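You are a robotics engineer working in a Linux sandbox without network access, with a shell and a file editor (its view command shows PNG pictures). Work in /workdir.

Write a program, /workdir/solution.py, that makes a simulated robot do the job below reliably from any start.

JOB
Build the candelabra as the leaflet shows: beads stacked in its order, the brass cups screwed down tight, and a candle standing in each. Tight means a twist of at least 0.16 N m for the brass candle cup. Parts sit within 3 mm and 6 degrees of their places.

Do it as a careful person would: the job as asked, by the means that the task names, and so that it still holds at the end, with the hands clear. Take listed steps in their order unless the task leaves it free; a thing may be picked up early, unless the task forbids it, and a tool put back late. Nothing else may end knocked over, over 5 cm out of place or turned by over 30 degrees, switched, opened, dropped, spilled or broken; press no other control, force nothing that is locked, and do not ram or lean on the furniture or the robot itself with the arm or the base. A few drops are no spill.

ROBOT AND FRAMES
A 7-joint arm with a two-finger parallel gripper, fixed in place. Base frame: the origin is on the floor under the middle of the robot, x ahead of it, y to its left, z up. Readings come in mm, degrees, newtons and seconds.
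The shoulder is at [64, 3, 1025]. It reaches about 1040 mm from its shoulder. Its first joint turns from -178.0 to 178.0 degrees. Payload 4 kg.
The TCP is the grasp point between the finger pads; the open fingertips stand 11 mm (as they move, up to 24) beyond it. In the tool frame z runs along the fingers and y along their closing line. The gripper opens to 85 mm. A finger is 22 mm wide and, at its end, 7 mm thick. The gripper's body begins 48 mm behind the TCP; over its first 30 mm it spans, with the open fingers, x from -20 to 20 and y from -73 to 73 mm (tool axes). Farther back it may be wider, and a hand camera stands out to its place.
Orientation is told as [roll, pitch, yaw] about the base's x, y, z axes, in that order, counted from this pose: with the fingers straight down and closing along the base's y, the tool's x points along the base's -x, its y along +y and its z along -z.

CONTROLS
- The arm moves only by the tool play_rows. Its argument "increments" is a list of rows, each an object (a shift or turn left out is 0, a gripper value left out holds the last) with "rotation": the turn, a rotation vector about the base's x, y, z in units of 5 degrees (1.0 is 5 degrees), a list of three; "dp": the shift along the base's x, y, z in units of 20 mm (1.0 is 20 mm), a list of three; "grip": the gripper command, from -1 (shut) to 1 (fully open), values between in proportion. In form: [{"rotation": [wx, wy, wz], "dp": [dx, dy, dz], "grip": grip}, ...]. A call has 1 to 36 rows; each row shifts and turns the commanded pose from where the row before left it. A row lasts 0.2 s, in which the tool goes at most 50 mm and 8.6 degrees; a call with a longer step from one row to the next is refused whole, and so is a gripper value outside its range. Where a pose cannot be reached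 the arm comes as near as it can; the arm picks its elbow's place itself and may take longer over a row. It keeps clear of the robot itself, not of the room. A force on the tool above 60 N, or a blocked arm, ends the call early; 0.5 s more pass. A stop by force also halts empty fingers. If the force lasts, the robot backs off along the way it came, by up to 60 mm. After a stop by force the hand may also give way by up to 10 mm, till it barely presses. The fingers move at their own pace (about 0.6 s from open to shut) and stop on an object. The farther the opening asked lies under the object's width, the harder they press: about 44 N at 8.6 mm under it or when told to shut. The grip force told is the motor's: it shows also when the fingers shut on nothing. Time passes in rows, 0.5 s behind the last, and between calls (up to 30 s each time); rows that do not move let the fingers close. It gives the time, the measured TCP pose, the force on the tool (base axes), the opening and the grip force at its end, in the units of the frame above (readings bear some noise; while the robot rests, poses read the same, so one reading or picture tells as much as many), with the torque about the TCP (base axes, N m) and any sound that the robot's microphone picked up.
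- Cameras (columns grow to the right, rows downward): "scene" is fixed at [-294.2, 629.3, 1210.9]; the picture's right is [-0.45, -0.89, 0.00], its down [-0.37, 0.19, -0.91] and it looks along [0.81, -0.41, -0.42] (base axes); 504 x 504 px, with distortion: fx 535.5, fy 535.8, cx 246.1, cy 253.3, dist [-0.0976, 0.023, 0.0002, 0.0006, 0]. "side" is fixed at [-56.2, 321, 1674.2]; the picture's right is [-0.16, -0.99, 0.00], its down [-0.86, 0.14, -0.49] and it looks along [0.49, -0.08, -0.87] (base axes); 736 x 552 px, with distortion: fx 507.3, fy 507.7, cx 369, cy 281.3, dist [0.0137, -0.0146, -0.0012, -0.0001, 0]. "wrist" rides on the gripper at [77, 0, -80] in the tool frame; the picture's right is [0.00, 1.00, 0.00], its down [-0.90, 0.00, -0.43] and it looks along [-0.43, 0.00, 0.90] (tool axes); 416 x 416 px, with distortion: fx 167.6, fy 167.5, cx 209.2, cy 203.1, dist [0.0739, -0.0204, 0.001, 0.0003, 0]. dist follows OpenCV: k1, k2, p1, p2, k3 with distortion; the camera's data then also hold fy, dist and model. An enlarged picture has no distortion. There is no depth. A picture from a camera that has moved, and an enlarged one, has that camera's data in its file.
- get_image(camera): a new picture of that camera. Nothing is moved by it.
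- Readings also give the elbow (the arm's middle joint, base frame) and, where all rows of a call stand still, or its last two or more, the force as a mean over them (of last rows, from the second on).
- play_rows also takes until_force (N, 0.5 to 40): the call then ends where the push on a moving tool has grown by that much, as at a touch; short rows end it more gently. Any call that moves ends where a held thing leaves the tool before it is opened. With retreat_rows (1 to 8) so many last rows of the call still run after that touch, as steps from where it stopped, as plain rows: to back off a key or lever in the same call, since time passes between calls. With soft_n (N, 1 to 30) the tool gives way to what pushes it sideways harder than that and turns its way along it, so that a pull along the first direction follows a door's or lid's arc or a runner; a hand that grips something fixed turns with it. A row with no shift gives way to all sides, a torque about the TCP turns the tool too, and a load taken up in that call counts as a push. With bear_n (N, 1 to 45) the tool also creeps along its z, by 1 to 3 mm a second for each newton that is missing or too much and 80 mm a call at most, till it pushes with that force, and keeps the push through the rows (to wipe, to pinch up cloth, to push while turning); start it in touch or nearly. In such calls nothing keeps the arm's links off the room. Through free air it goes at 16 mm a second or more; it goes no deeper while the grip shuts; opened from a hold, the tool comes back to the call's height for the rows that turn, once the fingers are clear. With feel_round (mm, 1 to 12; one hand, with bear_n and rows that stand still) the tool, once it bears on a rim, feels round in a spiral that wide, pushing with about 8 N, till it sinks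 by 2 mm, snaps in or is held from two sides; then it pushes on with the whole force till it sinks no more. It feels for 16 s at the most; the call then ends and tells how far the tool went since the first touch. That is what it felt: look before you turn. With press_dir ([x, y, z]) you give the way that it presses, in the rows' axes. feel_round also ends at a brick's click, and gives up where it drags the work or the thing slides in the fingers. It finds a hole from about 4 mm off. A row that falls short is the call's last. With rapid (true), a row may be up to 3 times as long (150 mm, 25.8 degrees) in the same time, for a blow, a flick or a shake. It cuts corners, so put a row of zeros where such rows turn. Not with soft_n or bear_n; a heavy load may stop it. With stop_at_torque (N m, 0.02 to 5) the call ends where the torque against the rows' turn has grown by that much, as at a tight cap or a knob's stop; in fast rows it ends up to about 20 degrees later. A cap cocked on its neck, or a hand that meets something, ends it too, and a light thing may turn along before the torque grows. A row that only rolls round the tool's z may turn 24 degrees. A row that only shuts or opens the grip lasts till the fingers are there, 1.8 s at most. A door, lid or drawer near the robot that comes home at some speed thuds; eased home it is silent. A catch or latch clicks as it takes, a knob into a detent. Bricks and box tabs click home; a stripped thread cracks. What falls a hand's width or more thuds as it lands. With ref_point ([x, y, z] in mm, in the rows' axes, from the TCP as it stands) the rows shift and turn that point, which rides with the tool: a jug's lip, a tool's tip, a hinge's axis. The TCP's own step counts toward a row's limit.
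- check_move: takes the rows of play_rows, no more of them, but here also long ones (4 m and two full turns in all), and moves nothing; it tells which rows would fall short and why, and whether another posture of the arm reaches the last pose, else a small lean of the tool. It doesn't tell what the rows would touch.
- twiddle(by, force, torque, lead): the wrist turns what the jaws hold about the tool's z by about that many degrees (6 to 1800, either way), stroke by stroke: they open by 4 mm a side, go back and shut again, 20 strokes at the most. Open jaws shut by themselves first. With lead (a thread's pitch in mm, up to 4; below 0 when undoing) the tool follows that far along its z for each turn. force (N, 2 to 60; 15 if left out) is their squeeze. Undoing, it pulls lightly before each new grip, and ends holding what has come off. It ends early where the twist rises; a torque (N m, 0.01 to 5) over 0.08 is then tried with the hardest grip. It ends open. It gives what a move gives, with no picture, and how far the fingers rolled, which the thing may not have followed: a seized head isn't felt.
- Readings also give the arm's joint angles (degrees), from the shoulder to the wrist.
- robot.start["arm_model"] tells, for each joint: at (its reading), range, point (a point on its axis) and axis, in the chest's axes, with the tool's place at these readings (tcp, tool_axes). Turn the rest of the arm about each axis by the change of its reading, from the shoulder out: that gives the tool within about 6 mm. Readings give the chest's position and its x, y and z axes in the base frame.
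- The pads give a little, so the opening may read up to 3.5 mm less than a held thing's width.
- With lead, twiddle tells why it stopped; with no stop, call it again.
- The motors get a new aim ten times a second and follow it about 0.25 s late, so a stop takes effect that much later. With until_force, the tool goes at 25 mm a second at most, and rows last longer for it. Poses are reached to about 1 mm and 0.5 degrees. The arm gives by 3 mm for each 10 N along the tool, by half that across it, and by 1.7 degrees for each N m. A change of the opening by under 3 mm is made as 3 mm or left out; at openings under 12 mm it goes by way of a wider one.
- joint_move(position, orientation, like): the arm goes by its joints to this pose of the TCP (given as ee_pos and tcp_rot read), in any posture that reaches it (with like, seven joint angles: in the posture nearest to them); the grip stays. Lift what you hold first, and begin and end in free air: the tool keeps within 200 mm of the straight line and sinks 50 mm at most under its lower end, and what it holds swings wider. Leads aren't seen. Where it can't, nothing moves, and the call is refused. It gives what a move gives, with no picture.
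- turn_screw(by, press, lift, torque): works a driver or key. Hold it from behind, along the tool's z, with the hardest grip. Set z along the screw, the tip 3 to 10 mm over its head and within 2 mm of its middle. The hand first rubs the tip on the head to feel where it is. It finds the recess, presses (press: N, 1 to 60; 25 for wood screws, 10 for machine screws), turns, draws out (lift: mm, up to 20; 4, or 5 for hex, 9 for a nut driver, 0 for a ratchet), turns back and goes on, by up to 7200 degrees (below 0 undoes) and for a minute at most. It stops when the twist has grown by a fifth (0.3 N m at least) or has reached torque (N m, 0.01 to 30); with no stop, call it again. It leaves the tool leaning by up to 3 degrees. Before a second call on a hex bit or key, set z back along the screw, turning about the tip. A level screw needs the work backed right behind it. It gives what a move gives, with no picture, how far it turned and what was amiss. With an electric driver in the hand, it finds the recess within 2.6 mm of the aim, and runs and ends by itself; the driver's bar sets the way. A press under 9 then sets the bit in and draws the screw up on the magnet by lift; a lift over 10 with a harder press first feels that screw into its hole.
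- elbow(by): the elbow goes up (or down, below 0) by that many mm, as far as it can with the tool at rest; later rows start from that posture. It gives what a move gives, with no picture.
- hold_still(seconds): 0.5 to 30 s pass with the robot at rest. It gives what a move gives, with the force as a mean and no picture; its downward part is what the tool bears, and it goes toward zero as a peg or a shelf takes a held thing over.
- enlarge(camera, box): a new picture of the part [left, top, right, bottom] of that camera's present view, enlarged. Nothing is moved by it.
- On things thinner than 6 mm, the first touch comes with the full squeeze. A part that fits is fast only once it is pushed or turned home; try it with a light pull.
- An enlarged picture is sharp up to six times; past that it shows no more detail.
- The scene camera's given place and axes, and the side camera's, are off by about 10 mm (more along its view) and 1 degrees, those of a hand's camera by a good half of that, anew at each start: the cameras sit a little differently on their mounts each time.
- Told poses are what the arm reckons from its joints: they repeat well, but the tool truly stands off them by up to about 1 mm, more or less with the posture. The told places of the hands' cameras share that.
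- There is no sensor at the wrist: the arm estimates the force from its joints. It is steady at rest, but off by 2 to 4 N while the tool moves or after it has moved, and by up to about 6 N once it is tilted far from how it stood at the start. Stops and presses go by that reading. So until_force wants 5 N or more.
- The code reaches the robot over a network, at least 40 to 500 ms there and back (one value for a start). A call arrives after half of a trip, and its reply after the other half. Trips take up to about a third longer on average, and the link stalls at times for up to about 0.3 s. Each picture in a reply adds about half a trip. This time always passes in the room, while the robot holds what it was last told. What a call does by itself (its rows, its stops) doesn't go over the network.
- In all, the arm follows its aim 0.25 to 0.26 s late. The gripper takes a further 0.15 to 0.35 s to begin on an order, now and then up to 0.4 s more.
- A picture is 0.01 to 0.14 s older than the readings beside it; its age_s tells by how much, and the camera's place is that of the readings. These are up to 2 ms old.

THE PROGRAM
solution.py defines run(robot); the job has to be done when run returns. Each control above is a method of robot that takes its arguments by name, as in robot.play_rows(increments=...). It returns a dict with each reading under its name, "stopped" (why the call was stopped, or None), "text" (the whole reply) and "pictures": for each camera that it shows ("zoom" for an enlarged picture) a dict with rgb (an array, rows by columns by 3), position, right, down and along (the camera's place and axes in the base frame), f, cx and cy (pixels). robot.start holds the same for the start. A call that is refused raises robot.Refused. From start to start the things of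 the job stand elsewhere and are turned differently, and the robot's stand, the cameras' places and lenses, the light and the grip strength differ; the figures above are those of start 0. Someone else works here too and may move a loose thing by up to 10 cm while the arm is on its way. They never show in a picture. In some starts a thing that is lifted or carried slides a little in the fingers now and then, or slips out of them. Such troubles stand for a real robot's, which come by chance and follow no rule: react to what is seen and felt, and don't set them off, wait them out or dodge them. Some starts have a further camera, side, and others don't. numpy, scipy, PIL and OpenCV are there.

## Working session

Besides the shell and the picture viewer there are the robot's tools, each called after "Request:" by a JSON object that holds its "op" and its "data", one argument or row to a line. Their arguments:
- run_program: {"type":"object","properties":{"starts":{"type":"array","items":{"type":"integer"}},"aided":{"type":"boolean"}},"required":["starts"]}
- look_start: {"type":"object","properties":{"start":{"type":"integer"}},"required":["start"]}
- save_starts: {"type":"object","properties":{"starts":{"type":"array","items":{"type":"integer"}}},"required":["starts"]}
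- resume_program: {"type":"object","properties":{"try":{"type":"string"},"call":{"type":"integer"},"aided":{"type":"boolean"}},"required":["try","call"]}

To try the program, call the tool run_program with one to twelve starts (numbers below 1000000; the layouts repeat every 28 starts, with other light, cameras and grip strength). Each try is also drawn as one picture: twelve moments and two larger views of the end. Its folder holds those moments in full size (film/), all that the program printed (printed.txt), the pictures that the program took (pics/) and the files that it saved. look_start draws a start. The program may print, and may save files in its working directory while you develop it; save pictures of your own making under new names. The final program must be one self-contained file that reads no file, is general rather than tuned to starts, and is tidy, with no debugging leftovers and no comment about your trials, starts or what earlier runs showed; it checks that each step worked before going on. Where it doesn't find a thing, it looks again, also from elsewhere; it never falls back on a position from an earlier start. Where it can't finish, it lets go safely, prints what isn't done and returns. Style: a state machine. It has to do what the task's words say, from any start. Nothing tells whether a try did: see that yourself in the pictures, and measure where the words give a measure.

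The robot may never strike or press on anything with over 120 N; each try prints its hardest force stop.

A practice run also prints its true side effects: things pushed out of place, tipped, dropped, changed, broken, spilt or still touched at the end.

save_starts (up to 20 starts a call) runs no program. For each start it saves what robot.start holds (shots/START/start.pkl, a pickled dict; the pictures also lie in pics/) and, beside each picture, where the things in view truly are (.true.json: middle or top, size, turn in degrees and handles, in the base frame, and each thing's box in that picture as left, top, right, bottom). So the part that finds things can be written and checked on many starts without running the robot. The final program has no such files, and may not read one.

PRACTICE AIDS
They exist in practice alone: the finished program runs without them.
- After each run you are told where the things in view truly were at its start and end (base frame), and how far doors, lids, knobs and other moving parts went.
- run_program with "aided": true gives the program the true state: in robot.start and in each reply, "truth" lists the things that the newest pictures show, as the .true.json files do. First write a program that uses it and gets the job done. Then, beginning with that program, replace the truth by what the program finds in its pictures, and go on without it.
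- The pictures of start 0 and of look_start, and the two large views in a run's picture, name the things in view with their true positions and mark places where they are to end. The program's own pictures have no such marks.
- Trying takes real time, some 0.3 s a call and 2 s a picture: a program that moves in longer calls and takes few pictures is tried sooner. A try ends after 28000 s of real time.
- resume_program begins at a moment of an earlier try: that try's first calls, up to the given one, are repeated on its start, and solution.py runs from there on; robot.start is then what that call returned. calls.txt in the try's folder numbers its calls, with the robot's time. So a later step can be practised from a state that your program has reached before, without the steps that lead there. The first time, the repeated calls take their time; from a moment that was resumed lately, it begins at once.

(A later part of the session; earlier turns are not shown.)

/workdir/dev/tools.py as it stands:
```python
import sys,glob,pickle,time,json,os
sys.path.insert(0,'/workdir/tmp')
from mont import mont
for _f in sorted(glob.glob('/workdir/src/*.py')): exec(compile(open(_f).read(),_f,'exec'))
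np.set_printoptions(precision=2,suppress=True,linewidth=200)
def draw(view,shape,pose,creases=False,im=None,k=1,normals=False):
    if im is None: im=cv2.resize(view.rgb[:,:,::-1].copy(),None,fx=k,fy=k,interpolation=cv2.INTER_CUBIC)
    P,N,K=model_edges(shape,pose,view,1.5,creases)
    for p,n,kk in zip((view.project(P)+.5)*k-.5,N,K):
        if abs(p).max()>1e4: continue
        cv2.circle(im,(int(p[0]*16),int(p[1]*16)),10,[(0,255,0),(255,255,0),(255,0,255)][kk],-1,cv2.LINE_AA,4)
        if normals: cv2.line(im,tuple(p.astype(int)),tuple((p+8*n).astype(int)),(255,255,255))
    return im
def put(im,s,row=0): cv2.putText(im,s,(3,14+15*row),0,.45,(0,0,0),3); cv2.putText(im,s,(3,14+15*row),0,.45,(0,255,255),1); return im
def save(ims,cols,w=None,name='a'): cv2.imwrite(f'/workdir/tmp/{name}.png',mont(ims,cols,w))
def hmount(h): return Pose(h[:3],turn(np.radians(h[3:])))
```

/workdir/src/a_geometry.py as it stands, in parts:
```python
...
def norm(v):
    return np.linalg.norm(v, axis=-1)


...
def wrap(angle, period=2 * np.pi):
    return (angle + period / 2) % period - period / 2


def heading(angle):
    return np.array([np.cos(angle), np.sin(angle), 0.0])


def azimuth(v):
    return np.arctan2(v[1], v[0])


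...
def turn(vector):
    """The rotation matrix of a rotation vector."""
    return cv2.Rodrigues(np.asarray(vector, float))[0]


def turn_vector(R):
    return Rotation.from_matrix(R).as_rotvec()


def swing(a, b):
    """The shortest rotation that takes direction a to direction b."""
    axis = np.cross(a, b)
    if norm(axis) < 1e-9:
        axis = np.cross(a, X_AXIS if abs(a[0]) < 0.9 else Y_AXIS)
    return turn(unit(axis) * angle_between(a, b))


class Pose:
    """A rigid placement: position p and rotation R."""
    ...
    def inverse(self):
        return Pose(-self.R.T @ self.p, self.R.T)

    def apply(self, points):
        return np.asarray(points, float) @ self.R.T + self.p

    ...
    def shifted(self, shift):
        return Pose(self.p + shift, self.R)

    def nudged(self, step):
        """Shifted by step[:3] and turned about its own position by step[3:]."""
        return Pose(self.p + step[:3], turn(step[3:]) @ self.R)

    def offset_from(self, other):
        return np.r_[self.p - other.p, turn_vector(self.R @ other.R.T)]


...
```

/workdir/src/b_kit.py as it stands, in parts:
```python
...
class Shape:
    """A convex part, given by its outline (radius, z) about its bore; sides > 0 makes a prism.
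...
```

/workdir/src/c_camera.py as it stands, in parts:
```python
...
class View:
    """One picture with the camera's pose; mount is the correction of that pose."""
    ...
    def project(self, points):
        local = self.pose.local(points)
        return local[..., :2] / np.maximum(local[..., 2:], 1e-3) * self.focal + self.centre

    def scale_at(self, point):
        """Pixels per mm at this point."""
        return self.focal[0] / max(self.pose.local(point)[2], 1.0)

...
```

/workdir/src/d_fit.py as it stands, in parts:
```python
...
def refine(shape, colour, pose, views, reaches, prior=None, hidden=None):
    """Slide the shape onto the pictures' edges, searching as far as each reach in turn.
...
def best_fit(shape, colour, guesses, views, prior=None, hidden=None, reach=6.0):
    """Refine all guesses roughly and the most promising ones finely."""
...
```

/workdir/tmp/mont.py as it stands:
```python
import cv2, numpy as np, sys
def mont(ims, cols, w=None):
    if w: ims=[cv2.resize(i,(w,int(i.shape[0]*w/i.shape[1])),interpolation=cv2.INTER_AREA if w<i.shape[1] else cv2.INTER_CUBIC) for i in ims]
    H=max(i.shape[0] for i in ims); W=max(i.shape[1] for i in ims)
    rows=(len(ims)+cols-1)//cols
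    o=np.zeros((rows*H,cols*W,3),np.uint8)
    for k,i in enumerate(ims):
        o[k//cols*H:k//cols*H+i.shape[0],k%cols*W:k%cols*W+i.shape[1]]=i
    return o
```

View /workdir/tmp/a.png

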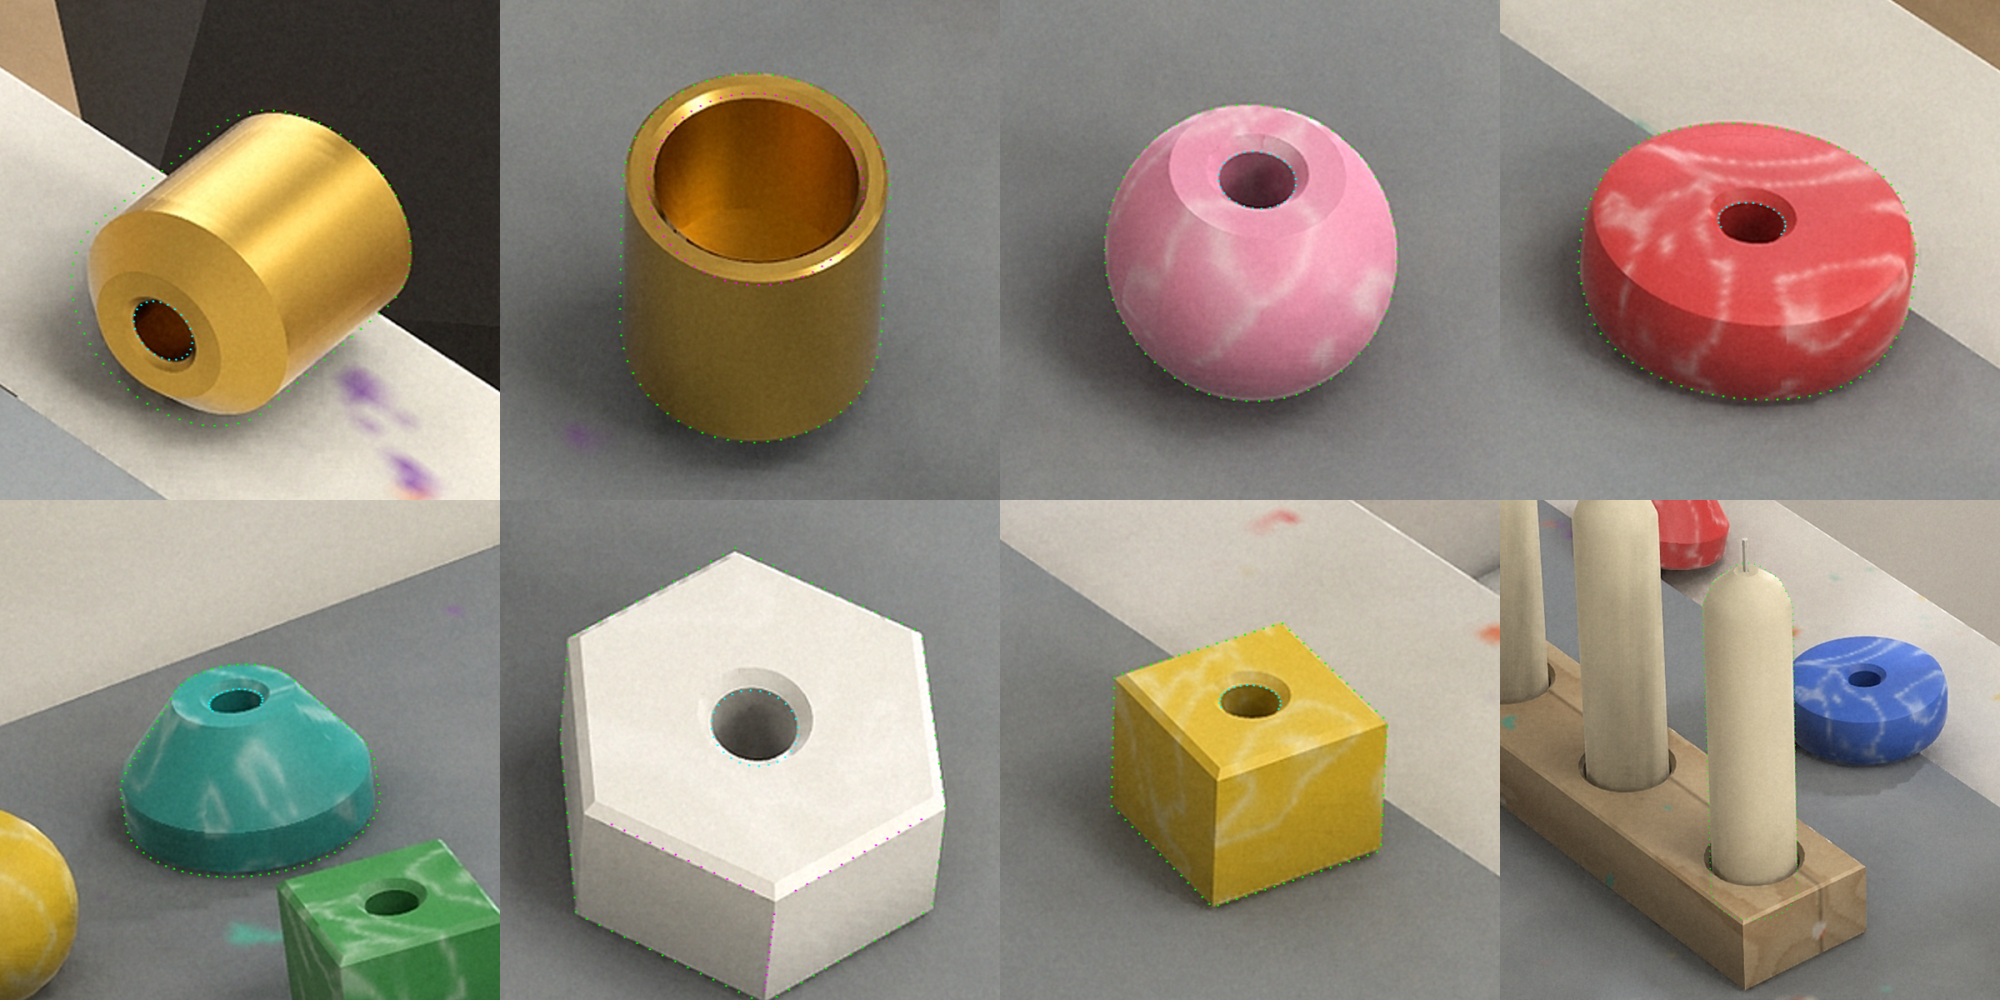

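```bash
cd /workdir; cat > dev/t2.py <<'E'
from tools import *
L=pickle.load(open('/workdir/runs/005_start7/log.pkl','rb')); ims=[]
M=hmount(np.array([4.73,-2.55,-4.19,0.2,-0.03,0.04]))
V=[View(P,M) for P in L]
ROD=Shape([(4,-60),(4,-2),(2.5,0)],None)
res=[]
for y,h in ((72,75),(-33,125),(-138,93)):
    f=refine(ROD,'brass',Pose([651,y,781+h]),V,(5,4,3,2,2,1,1,1,1),hidden=lambda v,P:P[:,2]<781+h-55)
    print(f.pose.p,f.pose.axis*100,f.score,f.support); res.append(f.pose)
for v in V[::4]:
    im=None
    for p in res: im=draw(v,ROD,p,im=im,k=2)
    ims.append(im)
save(ims,4,520)
E
cd dev; python3 t2.py
```

```text
[651.82  67.82 855.47] [ -0.24   0.08 100.  ] 15.872121096694631 0.7797717639163274
[651.26 -32.48 906.01] [ -0.88   0.1  100.  ] 19.013594565245604 0.8279124370075432
[ 650.86 -132.51  873.76] [-0.79  0.63 99.99] 16.276124513197843 0.7724130809788263
```

View /workdir/tmp/a.png

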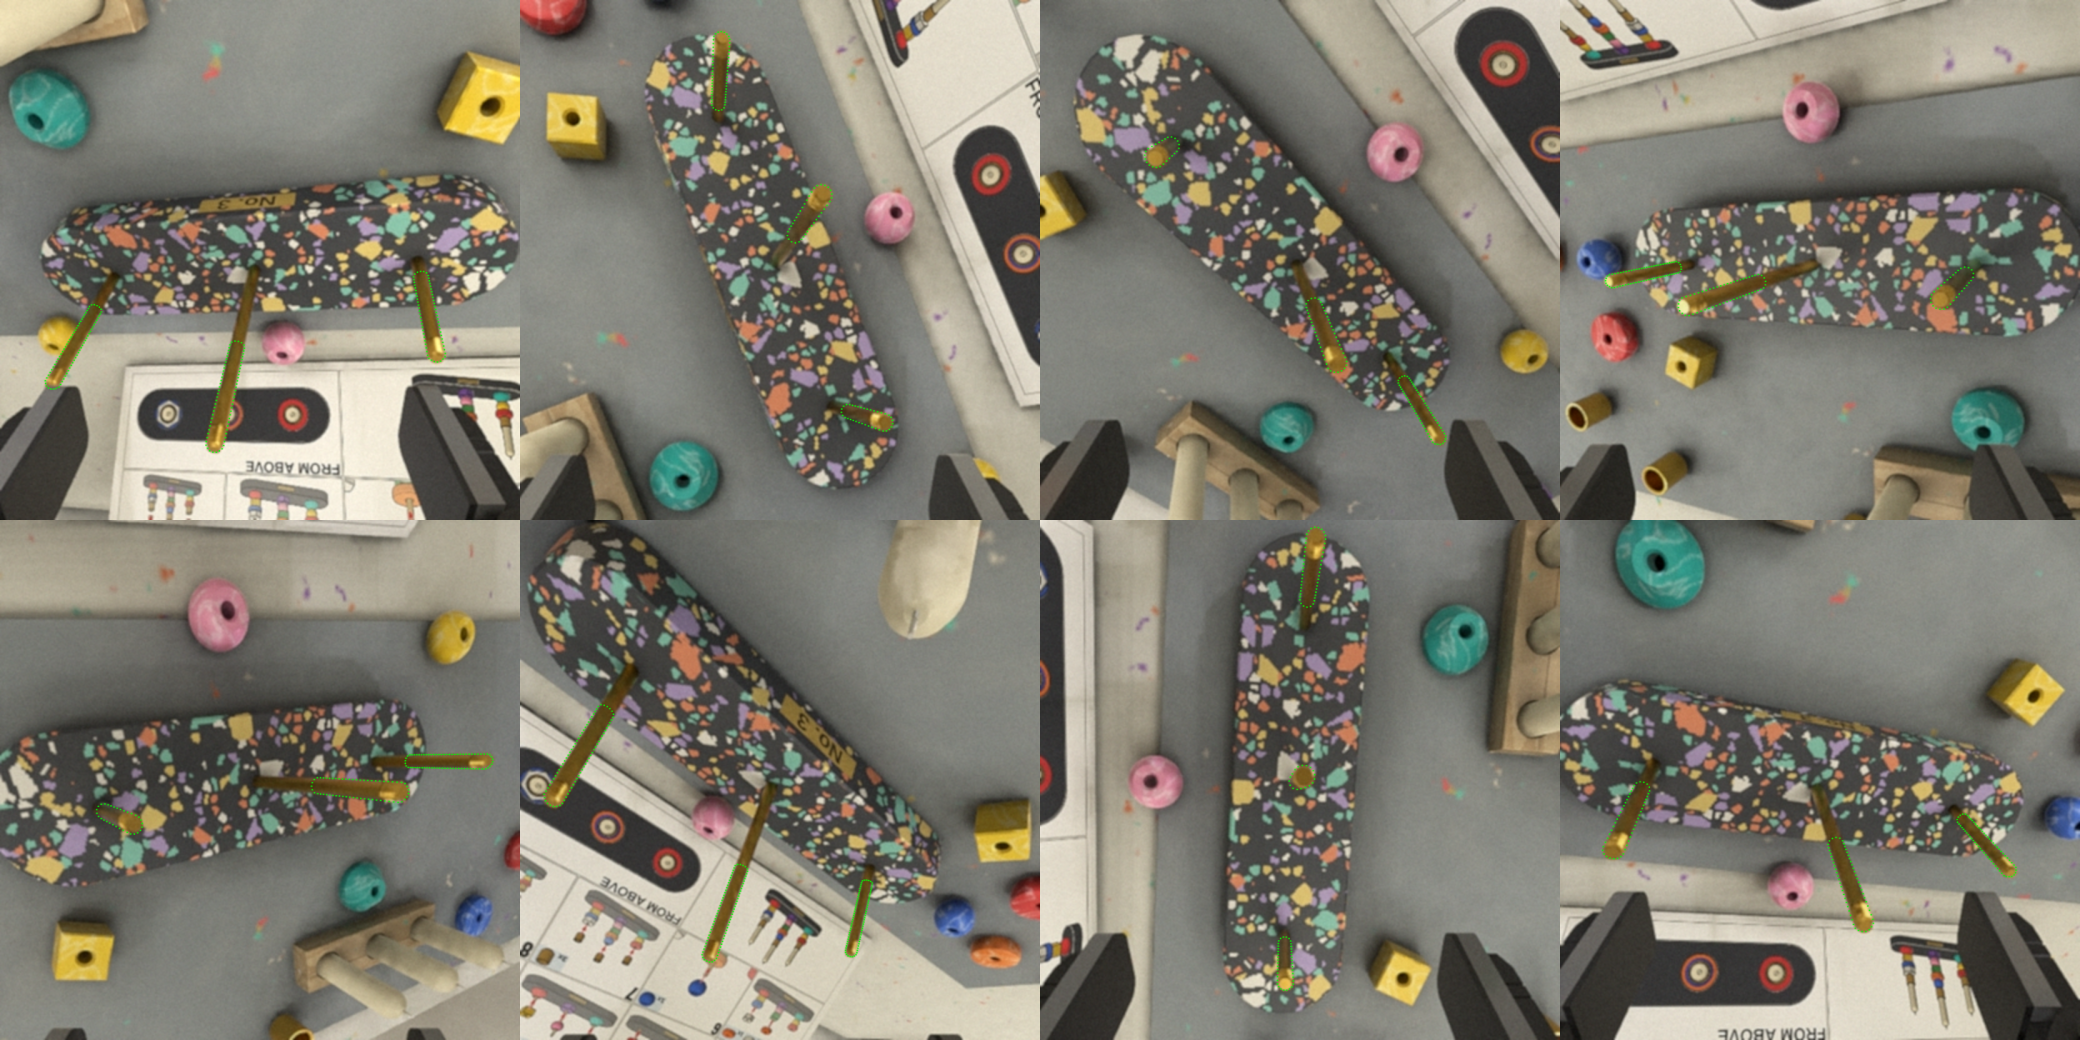

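```bash
cd /workdir; cat > src/e_arm.py <<'E'

# ----------------------------------------------------------------------------- the arm and its hand

TOOL_DOWN = np.diag([-1.0, 1.0, -1.0])
CAMERA_LEAN = 25.48 * DEG
CAMERA = Pose([76.95, 0, -79.6], np.array([[0, 1, 0], [-np.cos(CAMERA_LEAN), 0, -np.sin(CAMERA_LEAN)],
                                           [-np.sin(CAMERA_LEAN), 0, np.cos(CAMERA_LEAN)]]).T)
FULL_OPENING = 85.0


def fingertip(opening):
    """How far the fingertips stand beyond the TCP."""
    return np.sqrt(57.5 ** 2 - (opening / 2 - 5.5) ** 2) - 33


def hand_boxes(opening):
    """The hand as (low, high) boxes in the tool frame; the last three lie behind the camera."""
    inner, tip = opening / 2, fingertip(opening)
    finger = [((-11, inner, tip - 38), (11, inner + 7.5, tip)),
              ((-8, inner + 7, tip - 38), (8, inner + 14, tip - 6)),
              ((-14, inner - 1, tip - 55), (14, inner + 32, tip - 38)),
              ((-20, min(inner, 10), -102), (20, max(inner + 32, 56 + 0.2 * opening), tip - 55 - 0.12 * opening))]
    mirrored = [((a[0], -b[1], a[2]), (b[0], -a[1], b[2])) for a, b in finger]
    body = [((-20, -40, -102), (20, 40, -48)),
            ((-55, -19, -126), (-28, 19, -79)),
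            ((-42, -42, -320), (42, 42, -100)),
            ((62, -15, -120), (100, 15, -78)),
            ((30, -46, -170), (80, 46, -108))]
    return [(np.array(a, float), np.array(b, float)) for a, b in finger + mirrored + body]


def tool_rotation(camera_side, lean=0.0):
    """The tool pointing down with its camera toward camera_side, then leaned so that the camera rises."""
    return turn(UP * (camera_side - np.pi)) @ TOOL_DOWN @ turn(Y_AXIS * lean)


class Arm:
    """Moves and readings, and a model of what the arm can reach with its elbow up."""

    def __init__(self, robot):
        self.robot = robot
        start, model = robot.start, robot.start["arm_model"]
        points = np.array(model["point"])
        self.shoulder = np.array(start["chest position"]) + [points[0, 0], points[0, 1], points[1, 2]]
        self.upper, self.lower = norm(points[3] - points[1]), norm(points[5] - points[3])
        self.hand = norm(model["tcp"] - points[5])
        self.lens = start["pictures"]["wrist"]
        self.mount, self.balance = Pose(), np.ones(3)
        self.read(start)

    def read(self, reply):
        turned = Rotation.from_euler("xyz", reply["tcp_rot"], degrees=True).as_matrix()
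        self.tool = Pose(reply["ee_pos"], turned @ TOOL_DOWN)
        self.joints = np.array(reply["joint angles"]) * DEG
        self.opening = reply["grip_width"]
        self.force = np.array(reply.get("mean force", reply["ft_force"]))
        return reply

    def posture(self, tool):
        """The joint angles for this pose, or None where the wrist is out of reach."""
        wrist = tool.p - self.hand * tool.axis - self.shoulder
        span = norm(wrist)
        if not 270 < span < self.upper + self.lower - 7:
            return None
        elbow = np.arccos((span ** 2 - self.upper ** 2 - self.lower ** 2) / (2 * self.upper * self.lower))
        lift = np.arctan2(norm(wrist[:2]), wrist[2]) - np.arctan2(
            self.lower * np.sin(elbow), self.upper + self.lower * np.cos(elbow))
        M = (turn(UP * azimuth(wrist)) @ turn(Y_AXIS * (lift + elbow))).T @ tool.R
        return np.array([azimuth(wrist), lift, 0, elbow, -np.arctan2(M[1, 2], M[0, 2]),
                         np.arccos(np.clip(M[2, 2], -1, 1)), -np.arctan2(-M[2, 1], M[2, 0])])

    def reaches(self, tool):
        q = self.posture(tool)
        return q is not None and 15 * DEG < q[5] < 112 * DEG and abs(q[4]) < 100 * DEG and abs(q[6]) < 160 * DEG

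    def coordinates(self, tool):
        """Radius, azimuth, height, lean (two values) and spin, in which moves stay clear of the joints' ends."""
        out = tool.p - self.shoulder
        lean = swing(-UP, tool.axis)
        facing = azimuth(out - self.hand * tool.axis)
        spin = facing + wrap(azimuth(lean.T @ tool.R[:, 0]) - facing)
        return np.r_[norm(out[:2]), azimuth(out), tool.p[2], turn_vector(lean)[:2], spin]

    def pose_at(self, c):
        p = self.shoulder + c[0] * heading(c[1])
        return Pose([p[0], p[1], c[2]], turn([c[3], c[4], 0]) @ tool_rotation(c[5]))

    def sweep(self, start, goal):
        """The poses of a move that swings round the shoulder."""
        a, b = self.coordinates(start), self.coordinates(goal)
        d = abs(b - a)
        count = int(max(norm([d[0], d[1] * max(a[0], b[0]), d[2]]) / 42, (norm(d[3:5]) + d[5]) / (8 * DEG))) + 1
        return [self.pose_at(a + (b - a) * (k + 1) / count) for k in range(count)]

    @staticmethod
    def line(start, goal, step=30.0):
        offset = goal.offset_from(start)
        count = int(max(norm(offset[:3]) / step, norm(offset[3:]) / (8 * DEG))) + 1
        return [start.nudged(offset * (k + 1) / count) for k in range(count)]

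    def play(self, poses, opening=None, **options):
        """Go through these poses; returns why the move stopped early, or None."""
        for first in range(0, len(poses), 36):
            chunk = [self.tool] + poses[first:first + 36]
            rows = []
            for a, b in zip(chunk, chunk[1:]):
                offset = b.offset_from(a)
                rows.append({"dp": (offset[:3] / 20).tolist(), "rotation": (offset[3:] / (5 * DEG)).tolist()})
            if opening is not None:
                rows[0]["grip"] = float(np.clip(2 * opening / FULL_OPENING - 1, -1, 1))
            reply = self.read(self.robot.play_rows(increments=rows, **options))
            if reply["stopped"]:
                return reply["stopped"]
            if norm(self.tool.p - chunk[-1].p) > 8 and not options:
                return "fell short"
        return None

    def straight(self, goal, step=30.0, **options):
        return self.play(self.line(self.tool, goal, step), **options)

    def jaws(self, opening):
        return self.play([self.tool], opening)

    def picture(self, point=None, radius=None):
        """A wrist picture; enlarged to the given radius round point, if there is one."""
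        if point is None:
            picture = self.robot.get_image(camera="wrist")["pictures"]["wrist"]
        else:
            lens, side = self.lens, self.lens["rgb"].shape[0]
            local = (self.tool @ CAMERA @ self.mount).local(point)
            flat = local[:2] / local[2]
            k1, k2 = lens["dist"][:2]
            middle = [lens["cx"], lens["cy"]] + lens["f"] * flat * (1 + k1 * flat @ flat + k2 * (flat @ flat) ** 2)
            half = np.clip(lens["f"] * radius / local[2] * (1 + 0.5 * flat @ flat), side / 12, side / 2)
            middle = np.clip(middle, half, side - half)
            box = np.round(np.r_[middle - half, middle + half]).astype(int).tolist()
            picture = self.robot.enlarge(camera="wrist", box=box)["pictures"]["zoom"]
        view = View(picture, self.mount, self.balance)
        view.tool, view.opening = view.told @ CAMERA.inverse(), self.opening
        return view

E
cat > dev/rig.py <<'E'
"""experiment rig"""
import sys; sys.path.insert(0,'/workdir/dev')
from tools import *
class Spy:
    def __init__(s,robot): s._r=robot; s.start=robot.start; s.Refused=robot.Refused; s.quiet=False; s.n=0; s.last=robot.start
    def __getattr__(s,n):
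        f=getattr(s._r,n)
        def g(**k):
            r=f(**k); s.n+=1; s.last=r
            if 'ee_pos' in r and not s.quiet:
                extra={a:b for a,b in r.items() if a not in ('text','pictures','truth','chest position','chest axes','elbow','joint angles',"joints allow a turn about the tool's z of",'ee_pos','tcp_rot','ft_force','moment','grip_width','gripper_force','t') and b is not None}
                print(f"#{s.n} {n} t={r['t']} p={r['ee_pos']} r={r['tcp_rot']} F={r['ft_force']} M={r['moment']} w={r['grip_width']} g={r['gripper_force']}",extra,{a:b for a,b in k.items() if a!='increments'})
            return r
        return g
LOG=[]
def keep(tag,v,**k):
    v._layers={}; LOG.append(dict(tag=tag,rgb=v.rgb,view=dict(K=v.K,told=(v.told.p,v.told.R),pose=(v.pose.p,v.pose.R),balance=v.balance,opening=v.opening),**k)); return v
def dump(): pickle.dump(LOG,open('log.pkl','wb'))
def unkeep(P):
    d=P['view']; K=d['K']; R=d['told'][1]
    v=View(dict(rgb=P['rgb'],position=d['told'][0],right=R[:,0],down=R[:,1],along=R[:,2],f=K[0,0],fy=K[1,1],cx=K[0,2],cy=K[1,2]),None,d['balance'])
    v.pose=Pose(*d['pose']); v.tool=v.told@CAMERA.inverse(); v.opening=d['opening']; return v
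def go(A,p,side,lean=0,opening=None):
    g=Pose(p,tool_rotation(side*DEG,lean*DEG)); assert A.reaches(g),p
    return A.play(A.sweep(A.tool,g),opening)
def home(A):
    A.straight(Pose([*A.tool.p[:2],1080],A.tool.R)); az=azimuth(A.tool.p-A.shoulder)
    g=Pose(A.tool.p,tool_rotation(az+2.2))
    A.read(A.robot.joint_move(position=g.p.tolist(),orientation=Rotation.from_matrix(g.R@TOOL_DOWN).as_euler('xyz',degrees=True).tolist(),like=(A.posture(g)/DEG).tolist()))
def outside(A,X,tag,rad=60,cam='scene'):
    v=View(CAMS[cam]); uv=v.project(np.array(X,float)); h=max(rad*v.scale_at(np.array(X,float)),42)
    P=A.robot.enlarge(camera=cam,box=[int(a) for a in np.r_[uv-h,uv+h]])['pictures']['zoom']; LOG.append(dict(P,tag=tag))
CAMS=pickle.load(open('/workdir/shots/7/start.pkl','rb'))['pictures']
E
cat > solution.py <<'E'
import sys; sys.path.insert(0,'/workdir/dev')
from rig import *
def run(robot):
    A=Arm(Spy(robot)); A.mount=hmount(np.array([4.73,-2.55,-4.19,0.2,-0.03,0.04])); A.balance=np.array([.97,.98,1.05])
    try: main(A)
    finally: dump()
def main(A):
    home(A)
    go(A,[560,20,850],60,0,opening=30)
    for k in range(8):
        d=[.3,.3,.3,.3,-.6,-.6,0,0][k]
        r=A.robot.play_rows(increments=[{'dp':[d/20,0,0]}]); A.read(r)
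        print('   cam',A.picture().tool.p)
    A.straight(A.tool.shifted([0,0,-65])); A.straight(A.tool.shifted([0,0,-20]),step=2,until_force=6)
    A.read(A.robot.hold_still(seconds=.5)); print('tip',A.tool.p[2]-fingertip(A.opening))
    A.straight(A.tool.shifted([0,0,1]));A.straight(A.tool.shifted([0,0,1]));A.straight(A.tool.shifted([0,0,1]))
    A.straight(Pose([560,20,960],A.tool.R))
    for name,shape,col,c,rod,side in (('cone',CONE,'red',[526,-374,761],[651.6,67.6,856],-90),('ball',BALL,'yellow',[730,-228,763],[651.6,67.6,856],-90),('disc',DISC,'red',[581,189,757],[651.6,67.6,856],90),('hex',HEXAGON,'purple',[645,-390,759],[651.3,-32.5,906],-109)):
        c=np.array(c,float); V=[]
        go(A,[*(c-10*heading(side*DEG))[:2],950],side,15,opening=85)
        V.append(keep(name,A.picture(c,35)))
        go(A,[*c[:2],830],side); V.append(keep(name,A.picture(c,35)))
        f=best_fit(shape,col,[Pose(c,turn(UP*a)) for a in (0,.35,.7)],V); print(name,f.pose.p,f.pose.axis,f.score,f.support)
        z=max(751,f.pose.p[2]+shape.grip_band[0]-5)+fingertip(shape.width)
        g=Pose([*f.pose.p[:2],z],tool_rotation(side*DEG))
        A.straight(g.shifted([0,0,25]),opening=shape.width+14); A.straight(g,step=5,until_force=10)
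        A.jaws(0); held=A.tool.inverse()@f.pose
        A.straight(A.tool.shifted([0,0,30])); v=keep(name+' held',A.picture(A.tool.apply(held.p),35))
        f2=best_fit(shape,col,[v.tool@held],[v]); h2=v.tool.inverse()@f2.pose; print('held',held.p,held.axis,h2.p,h2.axis,f2.score,f2.support)
        A.straight(Pose([*A.tool.p[:2],970],A.tool.R))
        go(A,[*rod[:2],970],90)
        z=rod[2]-shape.bottom+held.p[2]
        A.straight(Pose([*rod[:2],z+8],tool_rotation(90*DEG))); v=keep(name+' over',A.picture(A.tool.apply(held.p),45))
        f2=best_fit(shape,col,[v.tool@held],[v]); h2=v.tool.inverse()@f2.pose; print('held',h2.p,h2.axis,f2.score,f2.support)
        A.straight(Pose([*rod[:2],z+3],tool_rotation(90*DEG)))
        for dz in (-10,-10,-20):
            A.straight(Pose([*rod[:2],max(A.tool.p[2]+dz,rod[2]-42)],tool_rotation(90*DEG)),step=4,until_force=10)
        outside(A,rod,name)
        A.jaws(shape.width+12); outside(A,rod,name)
        A.straight(Pose([*rod[:2],970],A.tool.R))
E
```

```text
(no output)
```

Request:
{"op": "run_program", "data": {
  "starts": [7],
  "aided": true
}}

```text
start 7: the program ran to its end; ended at 178 s after 110 calls; force stops 0; side effects: none; picture: runs/008_start7/film.png
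truly, at the start (base frame, mm): candelabra base middle [651.0, -33.0, 827.0], turned -90.0 degrees; teal cone bead middle [545.0, -140.0, 761.0], turned -175.0 degrees; yellow ball bead middle [730.0, -228.0, 763.0], turned 18.0 degrees; red disc bead middle [581.0, 189.0, 757.0], turned -50.0 degrees; purple hexagon bead middle [645.0, -390.0, 759.0], turned 71.0 degrees; pink ball bead middle [744.0, -29.0, 763.0], turned -91.0 degrees; green cube bead middle [432.0, -429.0, 762.0], turned -14.0 degrees; orange disc bead middle [658.0, 266.0, 757.0], turned 86.0 degrees; blue ball bead middle [653.0, 182.0, 763.0], turned -155.0 degrees; red cone bead middle [526.0, -374.0, 761.0], turned 100.0 degrees; yellow cube bead middle [567.0, 97.0, 762.0], turned 158.0 degrees; blue disc bead middle [469.0, -298.0, 757.0], turned 107.0 degrees; white hexagon bead middle [633.0, 381.0, 755.0], turned -73.0 degrees; candle middle [491.0, -87.0, 805.0], turned -90.0 degrees; candle middle [491.0, -142.0, 805.0], turned -90.0 degrees; candle middle [491.0, -197.0, 805.0], turned -90.0 degrees
truly, at the end (base frame, mm): candelabra base middle [651.0, -32.0, 827.0], turned -90.0 degrees; teal cone bead middle [545.0, -140.0, 761.0], turned -175.0 degrees; yellow ball bead middle [652.0, 68.0, 819.0], turned -167.0 degrees; red disc bead middle [652.0, 68.0, 841.0], turned -49.0 degrees; purple hexagon bead middle [651.0, -33.0, 791.0], turned -91.0 degrees; pink ball bead middle [744.0, -29.0, 763.0], turned -91.0 degrees; green cube bead middle [432.0, -429.0, 762.0], turned -14.0 degrees; orange disc bead middle [658.0, 266.0, 757.0], turned 86.0 degrees; blue ball bead middle [653.0, 183.0, 763.0], turned -155.0 degrees; red cone bead middle [651.0, 67.0, 793.0], turned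 -74.0 degrees; yellow cube bead middle [567.0, 97.0, 762.0], turned 158.0 degrees; blue disc bead middle [469.0, -298.0, 757.0], turned 107.0 degrees; white hexagon bead middle [633.0, 381.0, 755.0], turned -73.0 degrees; candle middle [491.0, -87.0, 805.0], turned -90.0 degrees; candle middle [491.0, -142.0, 805.0], turned -90.0 degrees; candle middle [491.0, -197.0, 805.0], turned -90.0 degrees
{} {}
#90 play_rows t=145.6 p=[648.7, -381.1, 951.9] r=[-0.5, 14.8, 70.7] F=[-0.6, 1.5, -0.3] M=[-0.05, 0.0, 0.05] w=85.1 g=0.1 {} {}
#92 play_rows t=148.2 p=[644.7, -388.7, 829.8] r=[0.1, 0.4, 71.3] F=[-1.2, 0.4, -0.1] M=[0.01, -0.15, 0.03] w=85.1 g=0.1 {} {}
hex [ 645.14 -389.67  757.75] [-0.01  0.02  1.  ] 67.86998319761861 0.9222561531170225
#94 play_rows t=150.1 p=[645.3, -390.2, 797.6] r=[0.2, -0.2, 70.8] F=[-0.4, 1.7, 0.6] M=[-0.1, 0.0, 0.17] w=52.5 g=0.1 {} {}
#95 play_rows t=152.6 p=[645.9, -390.3, 774.9] r=[-0.1, -0.1, 71.2] F=[-0.1, 0.2, 0.6] M=[0.02, 0.11, 0.05] w=52.5 g=0.1 {} {'until_force': 10}
#96 play_rows t=154.8 p=[645.8, -390.2, 774.9] r=[0.0, -0.1, 71.1] F=[0.0, 0.2, 0.6] M=[0.02, 0.13, 0.07] w=44.0 g=21.9 {'mean force': [-0.07, 0.27, 0.58]} {}
#97 play_rows t=156.7 p=[645.9, -389.1, 804.4] r=[-0.1, -0.1, 71.2] F=[-1.3, 0.0, -0.8] M=[0.15, -0.16, -0.08] w=44.0 g=21.8 {} {}
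held [-0.26  0.79 17.16] [-0.02  0.01 -1.  ] [ 0.18  0.13 16.44] [-0.02  0.   -1.  ] 58.72568439490329 0.6786533700334716
#99 play_rows t=160.7 p=[643.6, -389.4, 941.5] r=[-0.4, 0.0, 71.1] F=[-0.5, -0.6, -0.3] M=[0.11, 0.01, 0.0] w=44.0 g=21.8 {'out of reach, approached as far as the arm can': 'row 6 (row 6: joint 4 at its end (1 is at the shoulder); short by 28.0 mm and 0.0 degrees)'} {}
#100 play_rows t=166.6 p=[651.6, -31.6, 969.8] r=[-0.1, 0.1, -89.7] F=[-0.6, 0.1, 0.3] M=[0.07, -0.11, 0.03] w=44.0 g=21.9 {} {}
#101 play_rows t=167.8 p=[651.6, -33.1, 941.5] r=[0.2, -0.1, -90.3] F=[-1.1, 0.7, 0.3] M=[-0.01, 0.01, 0.03] w=44.0 g=21.8 {} {}
held [ 0.52  0.18 16.16] [-0.02 -0.01 -1.  ] 65.62569663713661 0.7171028784031235
#103 play_rows t=169.4 p=[650.7, -32.4, 935.7] r=[0.1, -0.1, -89.8] F=[-1.0, 0.5, 0.9] M=[0.12, -0.13, 0.13] w=44.0 g=22.3 {} {}
#104 play_rows t=170.8 p=[651.7, -32.4, 926.0] r=[-0.3, 0.2, -89.8] F=[-2.4, -0.7, 1.0] M=[0.13, -0.36, 0.08] w=44.0 g=21.8 {} {'until_force': 10}
#105 play_rows t=172.2 p=[650.9, -32.6, 916.2] r=[0.1, -0.1, -90.1] F=[-1.1, 1.5, 1.4] M=[-0.22, -0.14, 0.12] w=44.0 g=21.9 {} {'until_force': 10}
#106 play_rows t=174.3 p=[651.7, -32.6, 895.6] r=[0.0, -0.2, -90.2] F=[-1.3, -0.2, 0.9] M=[-0.09, -0.01, 0.19] w=44.0 g=21.8 {} {'until_force': 10}
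#108 play_rows t=176.2 p=[651.9, -32.2, 896.1] r=[0.1, -0.2, -90.2] F=[-1.2, 0.3, 1.2] M=[0.04, -0.21, 0.18] w=50.7 g=0.1 {'mean force': [-1.26, 0.02, 0.97]} {}
#110 play_rows t=178.2 p=[651.2, -32.7, 971.0] r=[0.1, -0.1, -90.1] F=[-0.6, 0.4, -1.0] M=[0.02, -0.1, -0.01] w=50.7 g=0.1 {} {}
```

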